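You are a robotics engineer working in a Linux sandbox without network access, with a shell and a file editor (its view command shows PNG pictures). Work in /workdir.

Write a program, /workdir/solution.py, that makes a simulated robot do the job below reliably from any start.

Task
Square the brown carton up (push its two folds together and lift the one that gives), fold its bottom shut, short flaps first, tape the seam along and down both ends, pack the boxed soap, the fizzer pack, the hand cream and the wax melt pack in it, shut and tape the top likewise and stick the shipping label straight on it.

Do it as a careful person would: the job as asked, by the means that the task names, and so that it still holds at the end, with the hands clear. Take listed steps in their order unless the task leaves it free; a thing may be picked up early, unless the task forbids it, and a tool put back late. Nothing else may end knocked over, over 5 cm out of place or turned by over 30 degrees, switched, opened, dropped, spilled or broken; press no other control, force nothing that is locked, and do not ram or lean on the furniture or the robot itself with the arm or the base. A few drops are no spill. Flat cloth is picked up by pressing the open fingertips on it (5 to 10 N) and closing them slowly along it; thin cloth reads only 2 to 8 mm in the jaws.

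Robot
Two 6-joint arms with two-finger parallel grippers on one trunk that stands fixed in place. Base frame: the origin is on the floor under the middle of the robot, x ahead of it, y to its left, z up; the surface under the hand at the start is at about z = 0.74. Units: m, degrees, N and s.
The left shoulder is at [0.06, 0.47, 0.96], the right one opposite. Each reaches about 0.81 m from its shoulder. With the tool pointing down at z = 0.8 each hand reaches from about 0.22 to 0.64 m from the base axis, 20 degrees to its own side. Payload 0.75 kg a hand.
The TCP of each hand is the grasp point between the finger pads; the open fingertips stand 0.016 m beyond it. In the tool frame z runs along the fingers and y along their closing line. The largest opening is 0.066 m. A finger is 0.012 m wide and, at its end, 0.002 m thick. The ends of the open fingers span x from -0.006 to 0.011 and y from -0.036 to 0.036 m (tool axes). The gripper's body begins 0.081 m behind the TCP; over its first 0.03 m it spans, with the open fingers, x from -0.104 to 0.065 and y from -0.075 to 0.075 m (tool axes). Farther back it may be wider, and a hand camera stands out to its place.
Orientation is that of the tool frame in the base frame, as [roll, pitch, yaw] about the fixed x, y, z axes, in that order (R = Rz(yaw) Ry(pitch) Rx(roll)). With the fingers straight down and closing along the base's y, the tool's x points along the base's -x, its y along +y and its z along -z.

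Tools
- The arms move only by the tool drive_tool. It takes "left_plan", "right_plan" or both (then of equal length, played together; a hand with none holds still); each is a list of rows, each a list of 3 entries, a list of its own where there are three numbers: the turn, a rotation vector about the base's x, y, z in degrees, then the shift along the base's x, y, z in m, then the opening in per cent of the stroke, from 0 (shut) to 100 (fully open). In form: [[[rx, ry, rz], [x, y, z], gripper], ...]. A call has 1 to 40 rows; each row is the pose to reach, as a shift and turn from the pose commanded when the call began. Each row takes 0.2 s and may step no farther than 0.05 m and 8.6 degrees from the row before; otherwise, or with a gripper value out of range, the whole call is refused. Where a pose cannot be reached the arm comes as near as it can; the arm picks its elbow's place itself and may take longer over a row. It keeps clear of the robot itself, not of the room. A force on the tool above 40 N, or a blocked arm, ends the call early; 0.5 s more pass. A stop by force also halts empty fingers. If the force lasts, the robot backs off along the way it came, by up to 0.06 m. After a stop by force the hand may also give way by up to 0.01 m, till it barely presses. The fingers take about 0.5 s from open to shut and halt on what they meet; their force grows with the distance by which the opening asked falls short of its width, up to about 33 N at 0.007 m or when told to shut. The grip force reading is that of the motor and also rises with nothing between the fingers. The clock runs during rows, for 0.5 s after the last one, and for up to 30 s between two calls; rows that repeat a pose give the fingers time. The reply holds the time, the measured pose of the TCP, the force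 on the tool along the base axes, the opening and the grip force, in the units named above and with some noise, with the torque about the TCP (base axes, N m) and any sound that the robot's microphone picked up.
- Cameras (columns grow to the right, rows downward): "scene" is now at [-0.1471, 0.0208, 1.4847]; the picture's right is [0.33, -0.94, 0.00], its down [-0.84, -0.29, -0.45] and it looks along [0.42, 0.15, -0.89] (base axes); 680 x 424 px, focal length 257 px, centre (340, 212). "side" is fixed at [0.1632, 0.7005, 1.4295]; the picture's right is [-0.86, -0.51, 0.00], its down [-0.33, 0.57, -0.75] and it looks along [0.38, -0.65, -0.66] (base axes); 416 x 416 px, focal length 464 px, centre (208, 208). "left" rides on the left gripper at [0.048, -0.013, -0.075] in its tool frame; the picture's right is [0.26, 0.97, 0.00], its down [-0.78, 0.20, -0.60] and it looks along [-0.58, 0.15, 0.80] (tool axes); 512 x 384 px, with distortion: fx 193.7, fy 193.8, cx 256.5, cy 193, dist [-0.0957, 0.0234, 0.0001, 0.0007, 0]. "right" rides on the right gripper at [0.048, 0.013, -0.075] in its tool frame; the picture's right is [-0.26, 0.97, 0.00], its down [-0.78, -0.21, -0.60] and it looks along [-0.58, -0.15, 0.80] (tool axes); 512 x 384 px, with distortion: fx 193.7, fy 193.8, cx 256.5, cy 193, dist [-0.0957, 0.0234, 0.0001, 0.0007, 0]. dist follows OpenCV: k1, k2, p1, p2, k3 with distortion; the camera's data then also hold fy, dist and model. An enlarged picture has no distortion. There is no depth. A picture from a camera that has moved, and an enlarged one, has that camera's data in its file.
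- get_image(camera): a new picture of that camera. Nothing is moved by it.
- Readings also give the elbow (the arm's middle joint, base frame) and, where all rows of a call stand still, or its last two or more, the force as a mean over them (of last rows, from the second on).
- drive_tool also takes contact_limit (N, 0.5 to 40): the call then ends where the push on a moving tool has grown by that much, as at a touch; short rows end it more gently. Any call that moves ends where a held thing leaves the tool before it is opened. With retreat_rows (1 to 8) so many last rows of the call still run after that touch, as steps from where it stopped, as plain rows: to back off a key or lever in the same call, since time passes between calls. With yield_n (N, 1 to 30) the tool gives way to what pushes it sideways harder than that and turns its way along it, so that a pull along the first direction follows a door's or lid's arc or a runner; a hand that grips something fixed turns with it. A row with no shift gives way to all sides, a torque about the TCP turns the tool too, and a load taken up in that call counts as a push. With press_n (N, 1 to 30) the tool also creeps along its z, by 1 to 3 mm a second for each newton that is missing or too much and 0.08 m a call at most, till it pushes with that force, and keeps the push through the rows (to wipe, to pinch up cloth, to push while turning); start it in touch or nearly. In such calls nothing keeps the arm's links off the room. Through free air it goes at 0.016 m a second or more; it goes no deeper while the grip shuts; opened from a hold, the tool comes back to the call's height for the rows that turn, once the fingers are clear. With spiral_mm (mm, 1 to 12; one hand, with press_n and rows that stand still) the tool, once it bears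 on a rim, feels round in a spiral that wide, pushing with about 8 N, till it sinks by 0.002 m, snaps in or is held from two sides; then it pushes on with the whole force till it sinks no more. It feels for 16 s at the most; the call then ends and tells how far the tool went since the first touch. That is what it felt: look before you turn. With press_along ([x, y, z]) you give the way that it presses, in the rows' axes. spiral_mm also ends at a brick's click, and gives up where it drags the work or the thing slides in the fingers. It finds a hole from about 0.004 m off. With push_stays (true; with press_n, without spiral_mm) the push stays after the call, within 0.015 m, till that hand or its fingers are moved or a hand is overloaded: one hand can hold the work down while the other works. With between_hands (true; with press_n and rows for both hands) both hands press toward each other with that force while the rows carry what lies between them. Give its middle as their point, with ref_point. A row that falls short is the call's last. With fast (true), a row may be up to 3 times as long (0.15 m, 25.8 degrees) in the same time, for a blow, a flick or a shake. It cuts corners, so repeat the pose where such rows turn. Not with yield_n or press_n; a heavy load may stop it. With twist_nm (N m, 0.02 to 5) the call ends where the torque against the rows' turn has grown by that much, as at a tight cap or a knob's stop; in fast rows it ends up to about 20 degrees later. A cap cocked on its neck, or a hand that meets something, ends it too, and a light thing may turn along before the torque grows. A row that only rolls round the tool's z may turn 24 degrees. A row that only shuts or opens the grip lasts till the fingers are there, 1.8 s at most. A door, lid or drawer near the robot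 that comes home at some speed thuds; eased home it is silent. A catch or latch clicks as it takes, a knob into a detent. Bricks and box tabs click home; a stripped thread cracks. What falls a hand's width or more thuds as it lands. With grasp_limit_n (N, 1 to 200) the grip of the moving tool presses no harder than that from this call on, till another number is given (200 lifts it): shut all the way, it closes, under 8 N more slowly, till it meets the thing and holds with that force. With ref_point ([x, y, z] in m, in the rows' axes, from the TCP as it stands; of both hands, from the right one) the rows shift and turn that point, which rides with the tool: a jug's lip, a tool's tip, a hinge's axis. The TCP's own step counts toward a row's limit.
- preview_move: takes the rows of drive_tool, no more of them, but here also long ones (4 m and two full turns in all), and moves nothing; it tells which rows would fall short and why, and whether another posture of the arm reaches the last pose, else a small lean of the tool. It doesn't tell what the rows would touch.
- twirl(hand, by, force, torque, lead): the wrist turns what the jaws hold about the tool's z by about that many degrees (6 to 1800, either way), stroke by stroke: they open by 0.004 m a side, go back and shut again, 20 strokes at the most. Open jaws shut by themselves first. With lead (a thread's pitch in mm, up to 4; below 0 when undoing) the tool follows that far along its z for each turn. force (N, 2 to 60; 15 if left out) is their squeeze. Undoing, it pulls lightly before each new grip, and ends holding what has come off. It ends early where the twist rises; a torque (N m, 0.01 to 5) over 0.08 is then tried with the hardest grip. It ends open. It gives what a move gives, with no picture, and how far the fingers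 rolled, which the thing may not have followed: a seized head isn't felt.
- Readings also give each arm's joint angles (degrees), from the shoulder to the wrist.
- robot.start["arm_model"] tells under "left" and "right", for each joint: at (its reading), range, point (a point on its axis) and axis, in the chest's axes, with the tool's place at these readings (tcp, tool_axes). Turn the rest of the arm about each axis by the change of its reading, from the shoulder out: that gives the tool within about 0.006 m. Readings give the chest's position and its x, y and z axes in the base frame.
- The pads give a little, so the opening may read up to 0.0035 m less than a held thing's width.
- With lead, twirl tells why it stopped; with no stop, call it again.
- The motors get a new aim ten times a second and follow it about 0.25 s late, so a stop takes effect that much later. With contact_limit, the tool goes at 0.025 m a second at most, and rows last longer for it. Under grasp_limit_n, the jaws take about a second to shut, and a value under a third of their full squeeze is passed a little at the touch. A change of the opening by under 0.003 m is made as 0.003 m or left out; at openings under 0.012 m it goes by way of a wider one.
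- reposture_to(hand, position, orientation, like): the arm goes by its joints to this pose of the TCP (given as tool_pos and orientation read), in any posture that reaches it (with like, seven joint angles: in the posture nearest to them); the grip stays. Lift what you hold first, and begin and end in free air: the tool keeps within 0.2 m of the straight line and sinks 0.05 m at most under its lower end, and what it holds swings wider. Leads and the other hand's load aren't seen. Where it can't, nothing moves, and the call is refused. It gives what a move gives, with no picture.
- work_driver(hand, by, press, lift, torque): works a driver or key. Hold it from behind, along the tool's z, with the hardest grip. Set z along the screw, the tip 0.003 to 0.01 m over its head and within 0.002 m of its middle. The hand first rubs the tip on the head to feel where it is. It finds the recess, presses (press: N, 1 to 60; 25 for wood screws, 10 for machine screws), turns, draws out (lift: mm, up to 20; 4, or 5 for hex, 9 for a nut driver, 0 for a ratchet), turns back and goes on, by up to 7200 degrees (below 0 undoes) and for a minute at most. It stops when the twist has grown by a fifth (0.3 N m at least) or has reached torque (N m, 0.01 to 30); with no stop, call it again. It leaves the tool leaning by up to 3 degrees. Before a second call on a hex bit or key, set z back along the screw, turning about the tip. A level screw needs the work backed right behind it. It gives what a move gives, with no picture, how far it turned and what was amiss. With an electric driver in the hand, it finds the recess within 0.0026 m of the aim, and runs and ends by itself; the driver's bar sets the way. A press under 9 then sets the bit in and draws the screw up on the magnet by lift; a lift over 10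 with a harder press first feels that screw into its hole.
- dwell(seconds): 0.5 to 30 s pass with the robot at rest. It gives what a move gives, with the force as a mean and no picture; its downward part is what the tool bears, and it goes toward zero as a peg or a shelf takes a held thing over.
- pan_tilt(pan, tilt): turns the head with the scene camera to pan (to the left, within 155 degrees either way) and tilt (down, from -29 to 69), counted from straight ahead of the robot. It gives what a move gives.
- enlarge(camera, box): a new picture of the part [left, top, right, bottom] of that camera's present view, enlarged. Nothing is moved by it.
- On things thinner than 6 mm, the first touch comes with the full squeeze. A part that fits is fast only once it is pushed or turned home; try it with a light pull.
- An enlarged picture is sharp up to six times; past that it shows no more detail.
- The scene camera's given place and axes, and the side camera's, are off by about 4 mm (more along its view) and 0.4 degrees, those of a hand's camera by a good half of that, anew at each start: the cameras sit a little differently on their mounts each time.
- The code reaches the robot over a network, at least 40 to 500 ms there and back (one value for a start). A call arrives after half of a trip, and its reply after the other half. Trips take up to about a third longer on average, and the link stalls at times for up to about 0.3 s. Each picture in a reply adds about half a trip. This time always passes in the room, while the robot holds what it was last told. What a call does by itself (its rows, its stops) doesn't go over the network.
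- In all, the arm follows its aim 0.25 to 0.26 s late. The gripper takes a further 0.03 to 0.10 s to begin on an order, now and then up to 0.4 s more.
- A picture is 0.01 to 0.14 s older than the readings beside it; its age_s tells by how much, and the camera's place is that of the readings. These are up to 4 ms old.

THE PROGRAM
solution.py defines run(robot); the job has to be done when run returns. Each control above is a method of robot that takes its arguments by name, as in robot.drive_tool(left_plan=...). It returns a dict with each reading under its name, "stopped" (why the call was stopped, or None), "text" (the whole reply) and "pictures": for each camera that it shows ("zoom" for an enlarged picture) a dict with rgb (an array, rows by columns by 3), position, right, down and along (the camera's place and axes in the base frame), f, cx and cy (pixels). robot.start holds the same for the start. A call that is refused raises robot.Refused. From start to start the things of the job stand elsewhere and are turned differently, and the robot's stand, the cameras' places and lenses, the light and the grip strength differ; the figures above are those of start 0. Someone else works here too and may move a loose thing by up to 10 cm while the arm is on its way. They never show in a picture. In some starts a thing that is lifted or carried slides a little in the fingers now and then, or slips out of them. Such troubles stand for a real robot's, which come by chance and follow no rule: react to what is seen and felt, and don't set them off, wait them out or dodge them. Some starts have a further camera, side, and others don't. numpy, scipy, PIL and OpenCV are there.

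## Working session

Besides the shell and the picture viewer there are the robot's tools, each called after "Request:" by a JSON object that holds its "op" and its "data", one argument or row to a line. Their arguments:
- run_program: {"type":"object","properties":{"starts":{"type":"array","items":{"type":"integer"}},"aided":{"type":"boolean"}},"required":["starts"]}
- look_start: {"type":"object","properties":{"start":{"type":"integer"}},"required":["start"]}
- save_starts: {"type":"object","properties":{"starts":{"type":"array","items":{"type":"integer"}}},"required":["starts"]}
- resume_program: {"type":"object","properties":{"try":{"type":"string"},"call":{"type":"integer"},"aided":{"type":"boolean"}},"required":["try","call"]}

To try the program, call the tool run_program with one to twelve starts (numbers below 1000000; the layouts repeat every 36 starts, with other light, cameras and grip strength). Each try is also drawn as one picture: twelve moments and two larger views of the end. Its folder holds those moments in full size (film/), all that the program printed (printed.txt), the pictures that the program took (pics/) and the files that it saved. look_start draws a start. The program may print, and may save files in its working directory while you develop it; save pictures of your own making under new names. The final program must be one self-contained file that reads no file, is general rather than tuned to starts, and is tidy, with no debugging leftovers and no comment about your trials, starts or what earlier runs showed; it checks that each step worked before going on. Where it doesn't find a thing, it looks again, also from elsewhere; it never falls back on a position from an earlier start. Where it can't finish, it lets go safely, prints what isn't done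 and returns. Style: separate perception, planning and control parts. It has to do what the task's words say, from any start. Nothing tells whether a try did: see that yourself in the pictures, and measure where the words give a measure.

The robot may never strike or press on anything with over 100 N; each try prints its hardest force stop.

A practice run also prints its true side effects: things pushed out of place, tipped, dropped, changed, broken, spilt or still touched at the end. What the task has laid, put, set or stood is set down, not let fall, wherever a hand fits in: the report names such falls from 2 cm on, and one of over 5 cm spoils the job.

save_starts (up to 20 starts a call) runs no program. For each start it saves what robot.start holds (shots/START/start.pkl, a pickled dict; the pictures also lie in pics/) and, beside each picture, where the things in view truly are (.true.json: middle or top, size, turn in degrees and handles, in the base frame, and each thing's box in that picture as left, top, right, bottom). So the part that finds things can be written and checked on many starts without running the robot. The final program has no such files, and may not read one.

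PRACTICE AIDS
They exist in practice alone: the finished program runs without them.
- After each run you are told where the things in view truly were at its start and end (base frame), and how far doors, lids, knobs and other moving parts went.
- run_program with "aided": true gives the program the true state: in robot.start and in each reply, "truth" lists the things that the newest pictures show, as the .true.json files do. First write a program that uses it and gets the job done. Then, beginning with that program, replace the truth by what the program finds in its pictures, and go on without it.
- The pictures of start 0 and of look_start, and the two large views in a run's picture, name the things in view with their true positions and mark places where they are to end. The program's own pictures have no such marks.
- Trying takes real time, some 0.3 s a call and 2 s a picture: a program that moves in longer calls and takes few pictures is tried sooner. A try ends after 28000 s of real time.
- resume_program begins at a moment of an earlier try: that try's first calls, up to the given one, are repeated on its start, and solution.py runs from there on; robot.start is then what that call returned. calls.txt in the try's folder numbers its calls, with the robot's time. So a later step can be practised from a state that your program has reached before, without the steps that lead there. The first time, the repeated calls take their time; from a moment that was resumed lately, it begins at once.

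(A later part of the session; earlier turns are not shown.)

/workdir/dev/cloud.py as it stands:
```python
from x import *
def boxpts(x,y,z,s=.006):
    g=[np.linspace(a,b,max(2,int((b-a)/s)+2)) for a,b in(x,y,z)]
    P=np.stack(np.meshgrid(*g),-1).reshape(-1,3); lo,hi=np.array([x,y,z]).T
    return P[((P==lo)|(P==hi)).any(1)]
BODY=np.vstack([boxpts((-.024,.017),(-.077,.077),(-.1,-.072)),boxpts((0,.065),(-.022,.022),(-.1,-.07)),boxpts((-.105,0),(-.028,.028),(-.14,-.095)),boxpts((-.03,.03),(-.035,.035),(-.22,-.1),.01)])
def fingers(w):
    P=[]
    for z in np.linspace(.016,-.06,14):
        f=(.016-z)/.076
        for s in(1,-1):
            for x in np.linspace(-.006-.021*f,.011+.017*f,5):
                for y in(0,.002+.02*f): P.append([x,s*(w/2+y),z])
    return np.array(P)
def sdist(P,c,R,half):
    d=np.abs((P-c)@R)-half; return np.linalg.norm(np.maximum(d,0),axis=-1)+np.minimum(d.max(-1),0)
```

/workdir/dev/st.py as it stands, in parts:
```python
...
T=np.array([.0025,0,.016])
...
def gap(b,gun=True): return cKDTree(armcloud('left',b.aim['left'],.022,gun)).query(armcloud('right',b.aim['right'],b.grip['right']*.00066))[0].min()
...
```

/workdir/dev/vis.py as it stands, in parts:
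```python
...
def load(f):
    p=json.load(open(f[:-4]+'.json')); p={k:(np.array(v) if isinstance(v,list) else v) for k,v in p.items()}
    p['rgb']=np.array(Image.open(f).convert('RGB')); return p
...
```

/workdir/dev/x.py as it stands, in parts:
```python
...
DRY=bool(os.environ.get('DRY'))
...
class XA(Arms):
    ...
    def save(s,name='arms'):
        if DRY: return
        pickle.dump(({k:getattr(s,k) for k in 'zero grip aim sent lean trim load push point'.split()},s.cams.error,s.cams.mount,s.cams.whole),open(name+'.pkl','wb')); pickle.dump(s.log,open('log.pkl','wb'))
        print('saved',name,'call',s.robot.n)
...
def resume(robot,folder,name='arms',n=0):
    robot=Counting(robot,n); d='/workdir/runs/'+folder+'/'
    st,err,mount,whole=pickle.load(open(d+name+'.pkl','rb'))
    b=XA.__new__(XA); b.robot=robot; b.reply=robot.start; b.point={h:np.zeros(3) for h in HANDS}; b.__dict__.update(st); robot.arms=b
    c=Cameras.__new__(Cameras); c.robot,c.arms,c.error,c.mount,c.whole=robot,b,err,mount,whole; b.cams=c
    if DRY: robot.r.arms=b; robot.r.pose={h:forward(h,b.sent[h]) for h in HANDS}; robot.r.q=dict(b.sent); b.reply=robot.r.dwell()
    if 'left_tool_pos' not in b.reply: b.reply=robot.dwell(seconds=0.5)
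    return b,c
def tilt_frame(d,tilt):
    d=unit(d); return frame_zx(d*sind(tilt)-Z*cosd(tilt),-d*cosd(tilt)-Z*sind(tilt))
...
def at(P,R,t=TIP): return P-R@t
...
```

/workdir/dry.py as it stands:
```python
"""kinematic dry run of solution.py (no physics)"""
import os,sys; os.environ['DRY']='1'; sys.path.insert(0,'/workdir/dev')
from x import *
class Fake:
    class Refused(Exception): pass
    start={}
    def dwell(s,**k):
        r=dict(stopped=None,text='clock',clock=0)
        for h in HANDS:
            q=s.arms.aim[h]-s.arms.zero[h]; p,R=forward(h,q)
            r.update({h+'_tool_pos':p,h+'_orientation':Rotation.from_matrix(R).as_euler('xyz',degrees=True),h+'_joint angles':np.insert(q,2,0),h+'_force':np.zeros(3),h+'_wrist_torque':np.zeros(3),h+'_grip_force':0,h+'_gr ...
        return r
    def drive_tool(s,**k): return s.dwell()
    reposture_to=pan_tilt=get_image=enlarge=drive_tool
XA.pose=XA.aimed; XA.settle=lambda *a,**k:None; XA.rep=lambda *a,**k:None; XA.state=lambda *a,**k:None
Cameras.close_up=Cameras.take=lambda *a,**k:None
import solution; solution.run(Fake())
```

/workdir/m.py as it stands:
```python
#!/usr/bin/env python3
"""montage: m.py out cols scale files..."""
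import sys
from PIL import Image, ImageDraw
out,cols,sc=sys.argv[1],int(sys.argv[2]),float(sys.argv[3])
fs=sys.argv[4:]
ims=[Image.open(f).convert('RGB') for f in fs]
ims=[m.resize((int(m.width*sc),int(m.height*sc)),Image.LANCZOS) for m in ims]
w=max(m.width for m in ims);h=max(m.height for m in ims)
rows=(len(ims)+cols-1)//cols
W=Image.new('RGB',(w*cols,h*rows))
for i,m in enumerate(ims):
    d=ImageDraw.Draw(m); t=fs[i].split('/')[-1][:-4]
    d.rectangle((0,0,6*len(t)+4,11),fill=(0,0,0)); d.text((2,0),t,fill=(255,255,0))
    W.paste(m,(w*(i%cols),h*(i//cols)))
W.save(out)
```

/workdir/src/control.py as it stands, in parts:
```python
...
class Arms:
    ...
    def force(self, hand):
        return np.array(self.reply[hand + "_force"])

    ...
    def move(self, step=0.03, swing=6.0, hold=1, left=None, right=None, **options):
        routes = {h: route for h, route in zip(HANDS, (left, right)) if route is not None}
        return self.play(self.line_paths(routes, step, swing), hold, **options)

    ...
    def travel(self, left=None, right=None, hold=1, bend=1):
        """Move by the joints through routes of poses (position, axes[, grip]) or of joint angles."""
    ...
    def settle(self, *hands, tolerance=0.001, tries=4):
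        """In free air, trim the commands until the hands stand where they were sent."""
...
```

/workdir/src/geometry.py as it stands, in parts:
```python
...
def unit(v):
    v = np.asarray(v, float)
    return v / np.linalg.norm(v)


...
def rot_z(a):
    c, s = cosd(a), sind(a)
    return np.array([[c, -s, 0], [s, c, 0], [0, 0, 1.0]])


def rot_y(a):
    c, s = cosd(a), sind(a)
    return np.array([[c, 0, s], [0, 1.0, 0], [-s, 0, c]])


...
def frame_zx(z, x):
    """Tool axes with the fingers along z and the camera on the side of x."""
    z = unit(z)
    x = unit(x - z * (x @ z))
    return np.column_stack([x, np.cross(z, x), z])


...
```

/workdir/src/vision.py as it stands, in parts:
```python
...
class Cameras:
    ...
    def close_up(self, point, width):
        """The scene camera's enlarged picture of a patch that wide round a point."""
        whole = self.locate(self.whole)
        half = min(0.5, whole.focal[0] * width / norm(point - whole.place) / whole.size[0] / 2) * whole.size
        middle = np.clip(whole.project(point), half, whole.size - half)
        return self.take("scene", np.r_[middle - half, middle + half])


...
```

View /tmp/a.png

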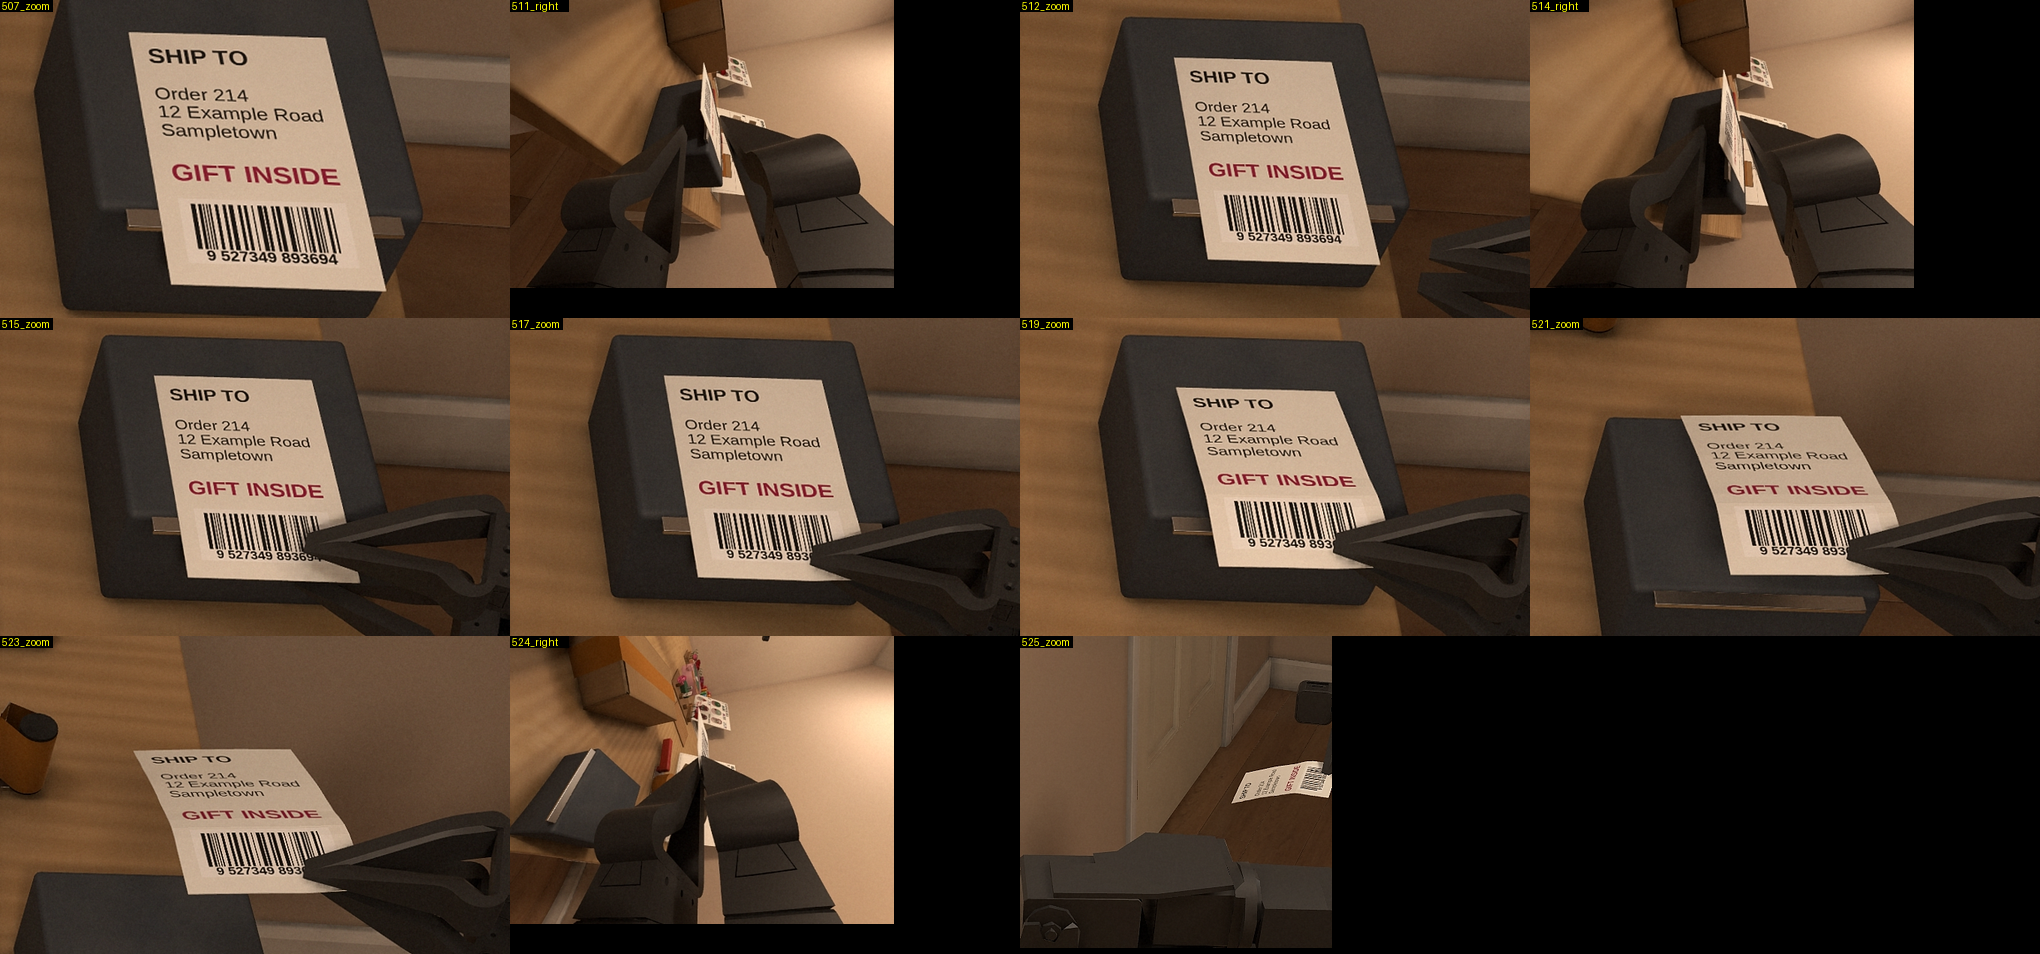

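```bash
cd /workdir
cat > solution.py <<'E'
import sys; sys.path.insert(0,'/workdir/dev')
from st import *
def run(robot):
    b,c=resume(robot,'064_start2','arms',453); robot=b.robot; E=np.array([.007,0,0]); h='right'
    M=np.array([.334,.0635,.8455])+E; l=rot_z(46.7)@X; w=np.cross(l,Z); C=M+.039*w
    def rep(tag):
        c.close_up(C,.25); t=b.T('shipping label'); 
        if t and not DRY: u=np.array(t['centre'])+E-C; print(tag,np.round([u@l*1000,u@w*1000,u[2]*1000]),t['yaw']+90,t['tilt'],t['foot_top_z'],b.force(h).round(),b.force('left').round())
    G=rot_z(46.7); z=rot_z(70)@rot_y(7)@X; R=G@frame_zx(z,-X); z=G@z; P=C+G@np.array([-.047,-.03,0])
    b.move(right=[(P+.12*Z,R),(P+.05*Z+.003*l,R)],step=.015); b.settle(h); rep('above'); print(b.aim[h].round())
    b.move(right=[(P+.025*Z+.003*l,R)],step=.003); rep('25')
    b.move(right=[(P+.009*Z,R)],step=.003); rep('9')
    TM=np.array([.011,0,.016])
    def H(s,y,z,F=0): RR=tilt_frame(unit(w-l),25); return (at(C+s*l+y*w+z*Z,RR,TM),RR,0,-F*Z)
    b.travel(left=[H(.038,0,.06)]); b.settle('left'); print(gap(b,False),b.aim['left'].round())
    b.move(left=[H(.038,0,.005),H(.038,0,0,8),H(.038,0,.005),H(.038,0,.015),H(0,0,.015),H(0,0,.003),H(0,0,0,8)],step=.005,hold=2); rep('press'); b.save('held')
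    b.move(right=[(P+.013*Z,R,20)],hold=3); rep('open')
    b.move(right=[(P+.013*Z-.015*z,R)],step=.003); rep('15')
    b.move(right=[(P+.013*Z-.05*z,R)],step=.003); rep('50')
    b.move(right=[(P+.06*Z-.12*z,R)])
    b.move(left=[H(0,0,0),H(0,0,.015),H(-.038,0,.02),H(-.038,0,.003),H(-.038,0,0,8),H(-.038,0,0),H(-.038,0,.05)],step=.005,hold=2)
    b.travel(left=[PARK],right=[PARK]); rep('end'); b.save()
E
python3 dry.py
```

```text
[ 35.  46.  87.  91.  79. -45.]
0.08047318020543169 [ 44.  25.  84.  21.  54. -54.]
```

Request:
{"op": "resume_program", "data": {
  "try": "064_start2",
  "call": 453,
  "aided": true
}}

```text
start 2: the program ran to its end; ended at 1154 s after 25 calls; force stops 0; side effects: none; picture: runs/065_start2/film.png
truly, at the start (base frame, m): brown carton middle [0.343, 0.183, 0.742], turned -87.0 degrees; boxed soap middle [0.705, 0.406, 0.763], turned 171.0 degrees; brown carton inside top [0.298, 0.18, 0.818], turned -87.0 degrees; fizzer pack middle [0.603, 0.423, 0.767], turned 171.0 degrees; hand cream middle [0.69, 0.325, 0.764], turned 171.0 degrees; wax melt pack middle [0.587, 0.344, 0.761], turned 171.0 degrees; shipping label middle [0.366, -0.224, 0.815], turned -88.0 degrees; pink rosette middle [0.488, 0.524, 0.786], turned -90.0 degrees; brown carton back bottom flap middle [0.262, 0.028, 0.751], turned to 0.0 degrees (shut 90.0, open 0.0); brown carton back wall middle [0.351, 0.033, 0.751], turned to 178.0 degrees (shut 90.0, open 0.0); hat box price card middle [0.562, 0.52, 0.783], turned -90.0 degrees; brown carton back top flap middle [0.44, 0.038, 0.751], turned to 0.0 degrees (shut 90.0, open 0.0); brown carton front bottom flap middle [0.254, 0.178, 0.742], turned to 0.0 degrees (shut 90.0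, open 0.0); brown carton left bottom flap middle [0.256, 0.213, 0.748], turned to 0.0 degrees (shut 90.0, open 0.0); greeting card pick middle [0.628, 0.522, 0.805], turned -90.0 degrees; brown carton left wall middle [0.341, 0.218, 0.748], turned to 2.0 degrees (shut 90.0, open 0.0)
truly, at the end (base frame, m): brown carton middle [0.389, 0.01, 0.792], turned -133.0 degrees; shipping label middle [0.361, 0.033, 0.845], turned -43.0 degrees; pink rosette middle [0.488, 0.524, 0.786], turned -90.0 degrees; hat box price card middle [0.562, 0.52, 0.783], turned -90.0 degrees; greeting card pick middle [0.628, 0.522, 0.805], turned -90.0 degrees; green foam riser middle [0.568, 0.627, 0.777], turned -90.0 degrees; trimmings board middle [0.598, 0.585, 0.759], turned -90.0 degrees
truly, parts that move: brown carton back bottom flap turns from 90 (shut) to 0 (open) degrees: 0 at the start, 0 to 0 on the way, 0 at the end; brown carton back wall turns from 90 (shut) to 0 (open) degrees: 178 at the start, 89.5 to 178 on the way, 89.5 at the end; brown carton back top flap turns from 90 (shut) to 0 (open) degrees: 0 at the start, 0 to 90.3 on the way, 90.2 at the end; brown carton front bottom flap turns from 90 (shut) to 0 (open) degrees: 0 at the start, 0 to 0 on the way, 0 at the end; brown carton left bottom flap turns from 90 (shut) to 0 (open) degrees: 0 at the start, 0 to 0 on the way, 0 at the end; brown carton left wall turns from 90 (shut) to 0 (open) degrees: 2 at the start, 2 to 90.5 on the way, 90.5 at the end; brown carton right top flap turns from 90 (shut) to 0 (open) degrees: 90 at the start, 90 to 90 on the way, 90 at the end; brown carton front top flap turns from 90 (shut) to 0 (open) degrees: 90.3 at the start, 90.3 to 90.3 on the way, 90.3 at the end
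above [ 1.  2. 37.] 47.0 17 [0.867, 0.899] [ 4.  3. -4.] [1. 0. 2.]
[ 35.  46.  87.  91.  79. -45.]
25 [ 1.  2. 15.] 47.0 18 [0.845, 0.877] [-2. -2.  3.] [ 2.  1. -1.]
9 [-2.  1.  7.] 47.0 9 [0.844, 0.861] [1. 1. 1.] [2. 0. 1.]
0.08047318020543169 [ 44.  25.  84.  21.  54. -54.]
press [-2.  2.  5.] 47.0 12 [0.845, 0.858] [-0. -0.  2.] [-0.  3. 18.]
saved held call 468
open [-1.  2.  9.] 47.0 0 [0.844, 0.865] [ 4.  3. -3.] [-0.  2. 15.]
15 [-2.  2.  6.] 47.0 0 [0.844, 0.86] [ 4.  4. -4.] [ 0.  1. 14.]
50 [-3.  2.  2.] 47.0 0 [0.844, 0.852] [ 5.  6. -5.] [ 0.  0. 15.]
end [-4.  2. -1.] 47.0 0 [0.844, 0.847] [ 3. -0.  3.] [4. 1. 2.]
saved arms call 478
```

```bash
cd /workdir && python3 m.py /tmp/a.png 4 0.75 $(ls runs/065_start2/pics/*.png | tail -8)
```

```text
(no output)
```

View /tmp/a.png

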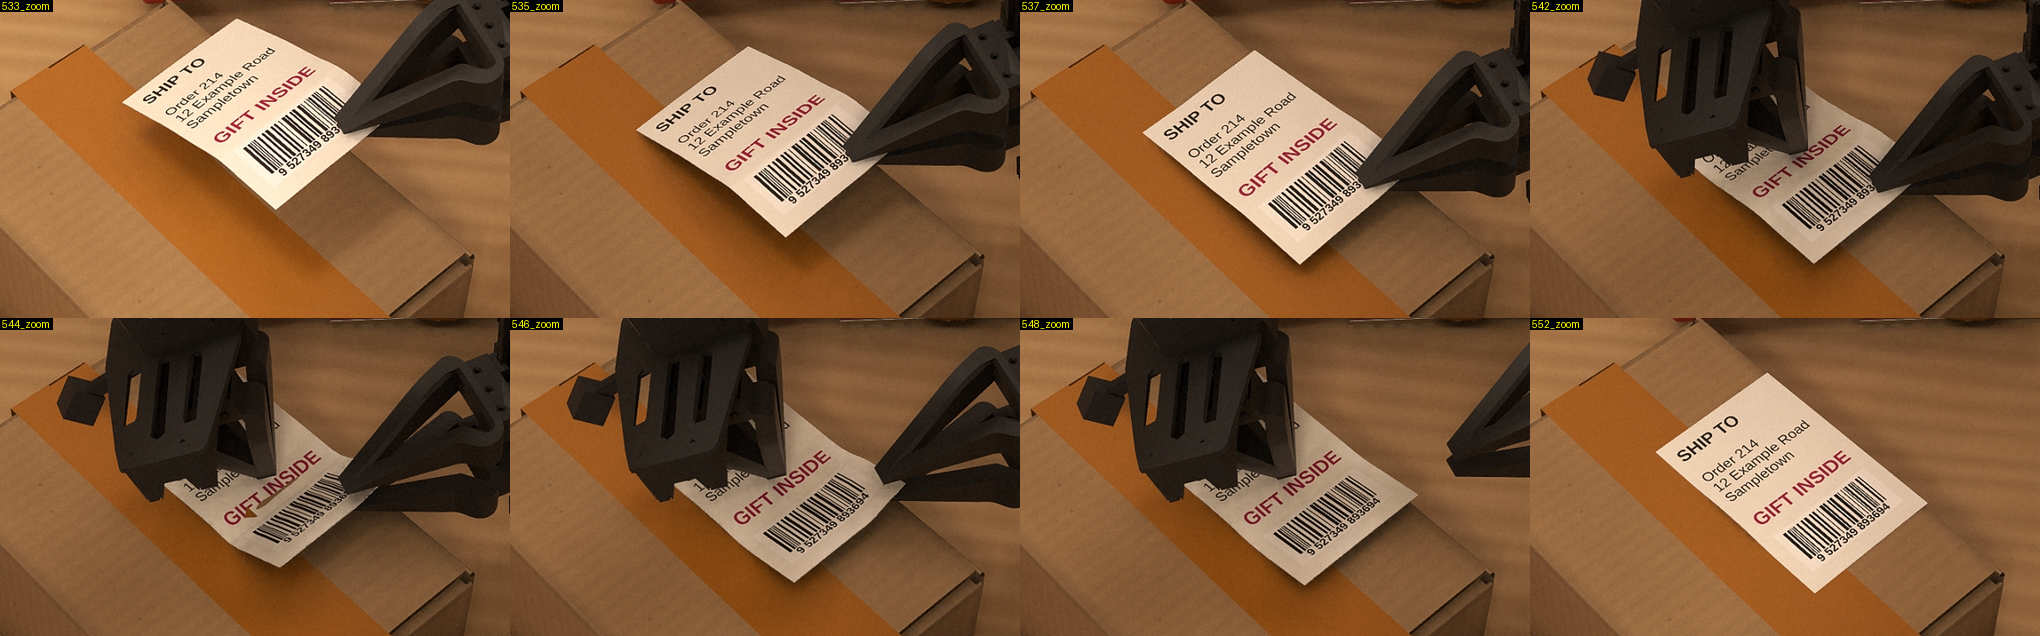

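```bash
cd /workdir
python3 - <<'E'
import pickle,numpy as np
L=pickle.load(open('dev/layouts.pkl','rb'))
print(type(L)); 
for k in sorted(L):
    d=L[k]
    f=lambda n:(f"{d[n]['centre'][0]:.2f},{d[n]['centre'][1]:5.2f},{d[n]['yaw']:4.0f}" if n in d else '      -       ')
    print(k,*[f(n) for n in ['brown carton','red tape gun','shipping label','label feeder','boxed soap','fizzer pack','hand cream','wax melt pack','trimmings board']],sep=' | ')
print(set(n for d in L.values() for n in d))
E
```

```text
<class 'dict'>Traceback (most recent call last):
  File "<stdin>", line 7, in <module>
  File "<stdin>", line 6, in <lambda>
ValueError: The truth value of an array with more than one element is ambiguous. Use a.any() or a.all()
```

```bash
cd /workdir && python3 - <<'E'
import pickle,numpy as np
L=pickle.load(open('dev/layouts.pkl','rb'))
d=L[0]; print(type(d),len(d)); print([ (type(x), getattr(x,'keys',lambda:'')()) for x in d] if not isinstance(d,dict) else d.keys())
E
ls shots/3 shots/3/pics
```

```text
<class 'tuple'> 2
[(<class 'dict'>, dict_keys(['brown carton', 'boxed soap', 'fizzer pack', 'hand cream', 'wax melt pack', 'shipping label', 'label feeder'])), (<class 'numpy.ndarray'>, '')]
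shots/3:
pics
start.pkl

shots/3/pics:
000_left.json
000_left.png
000_left.true.json
000_right.json
000_right.png
000_right.true.json
000_scene.json
000_scene.png
000_scene.true.json
000_side.json
000_side.png
000_side.true.json
```

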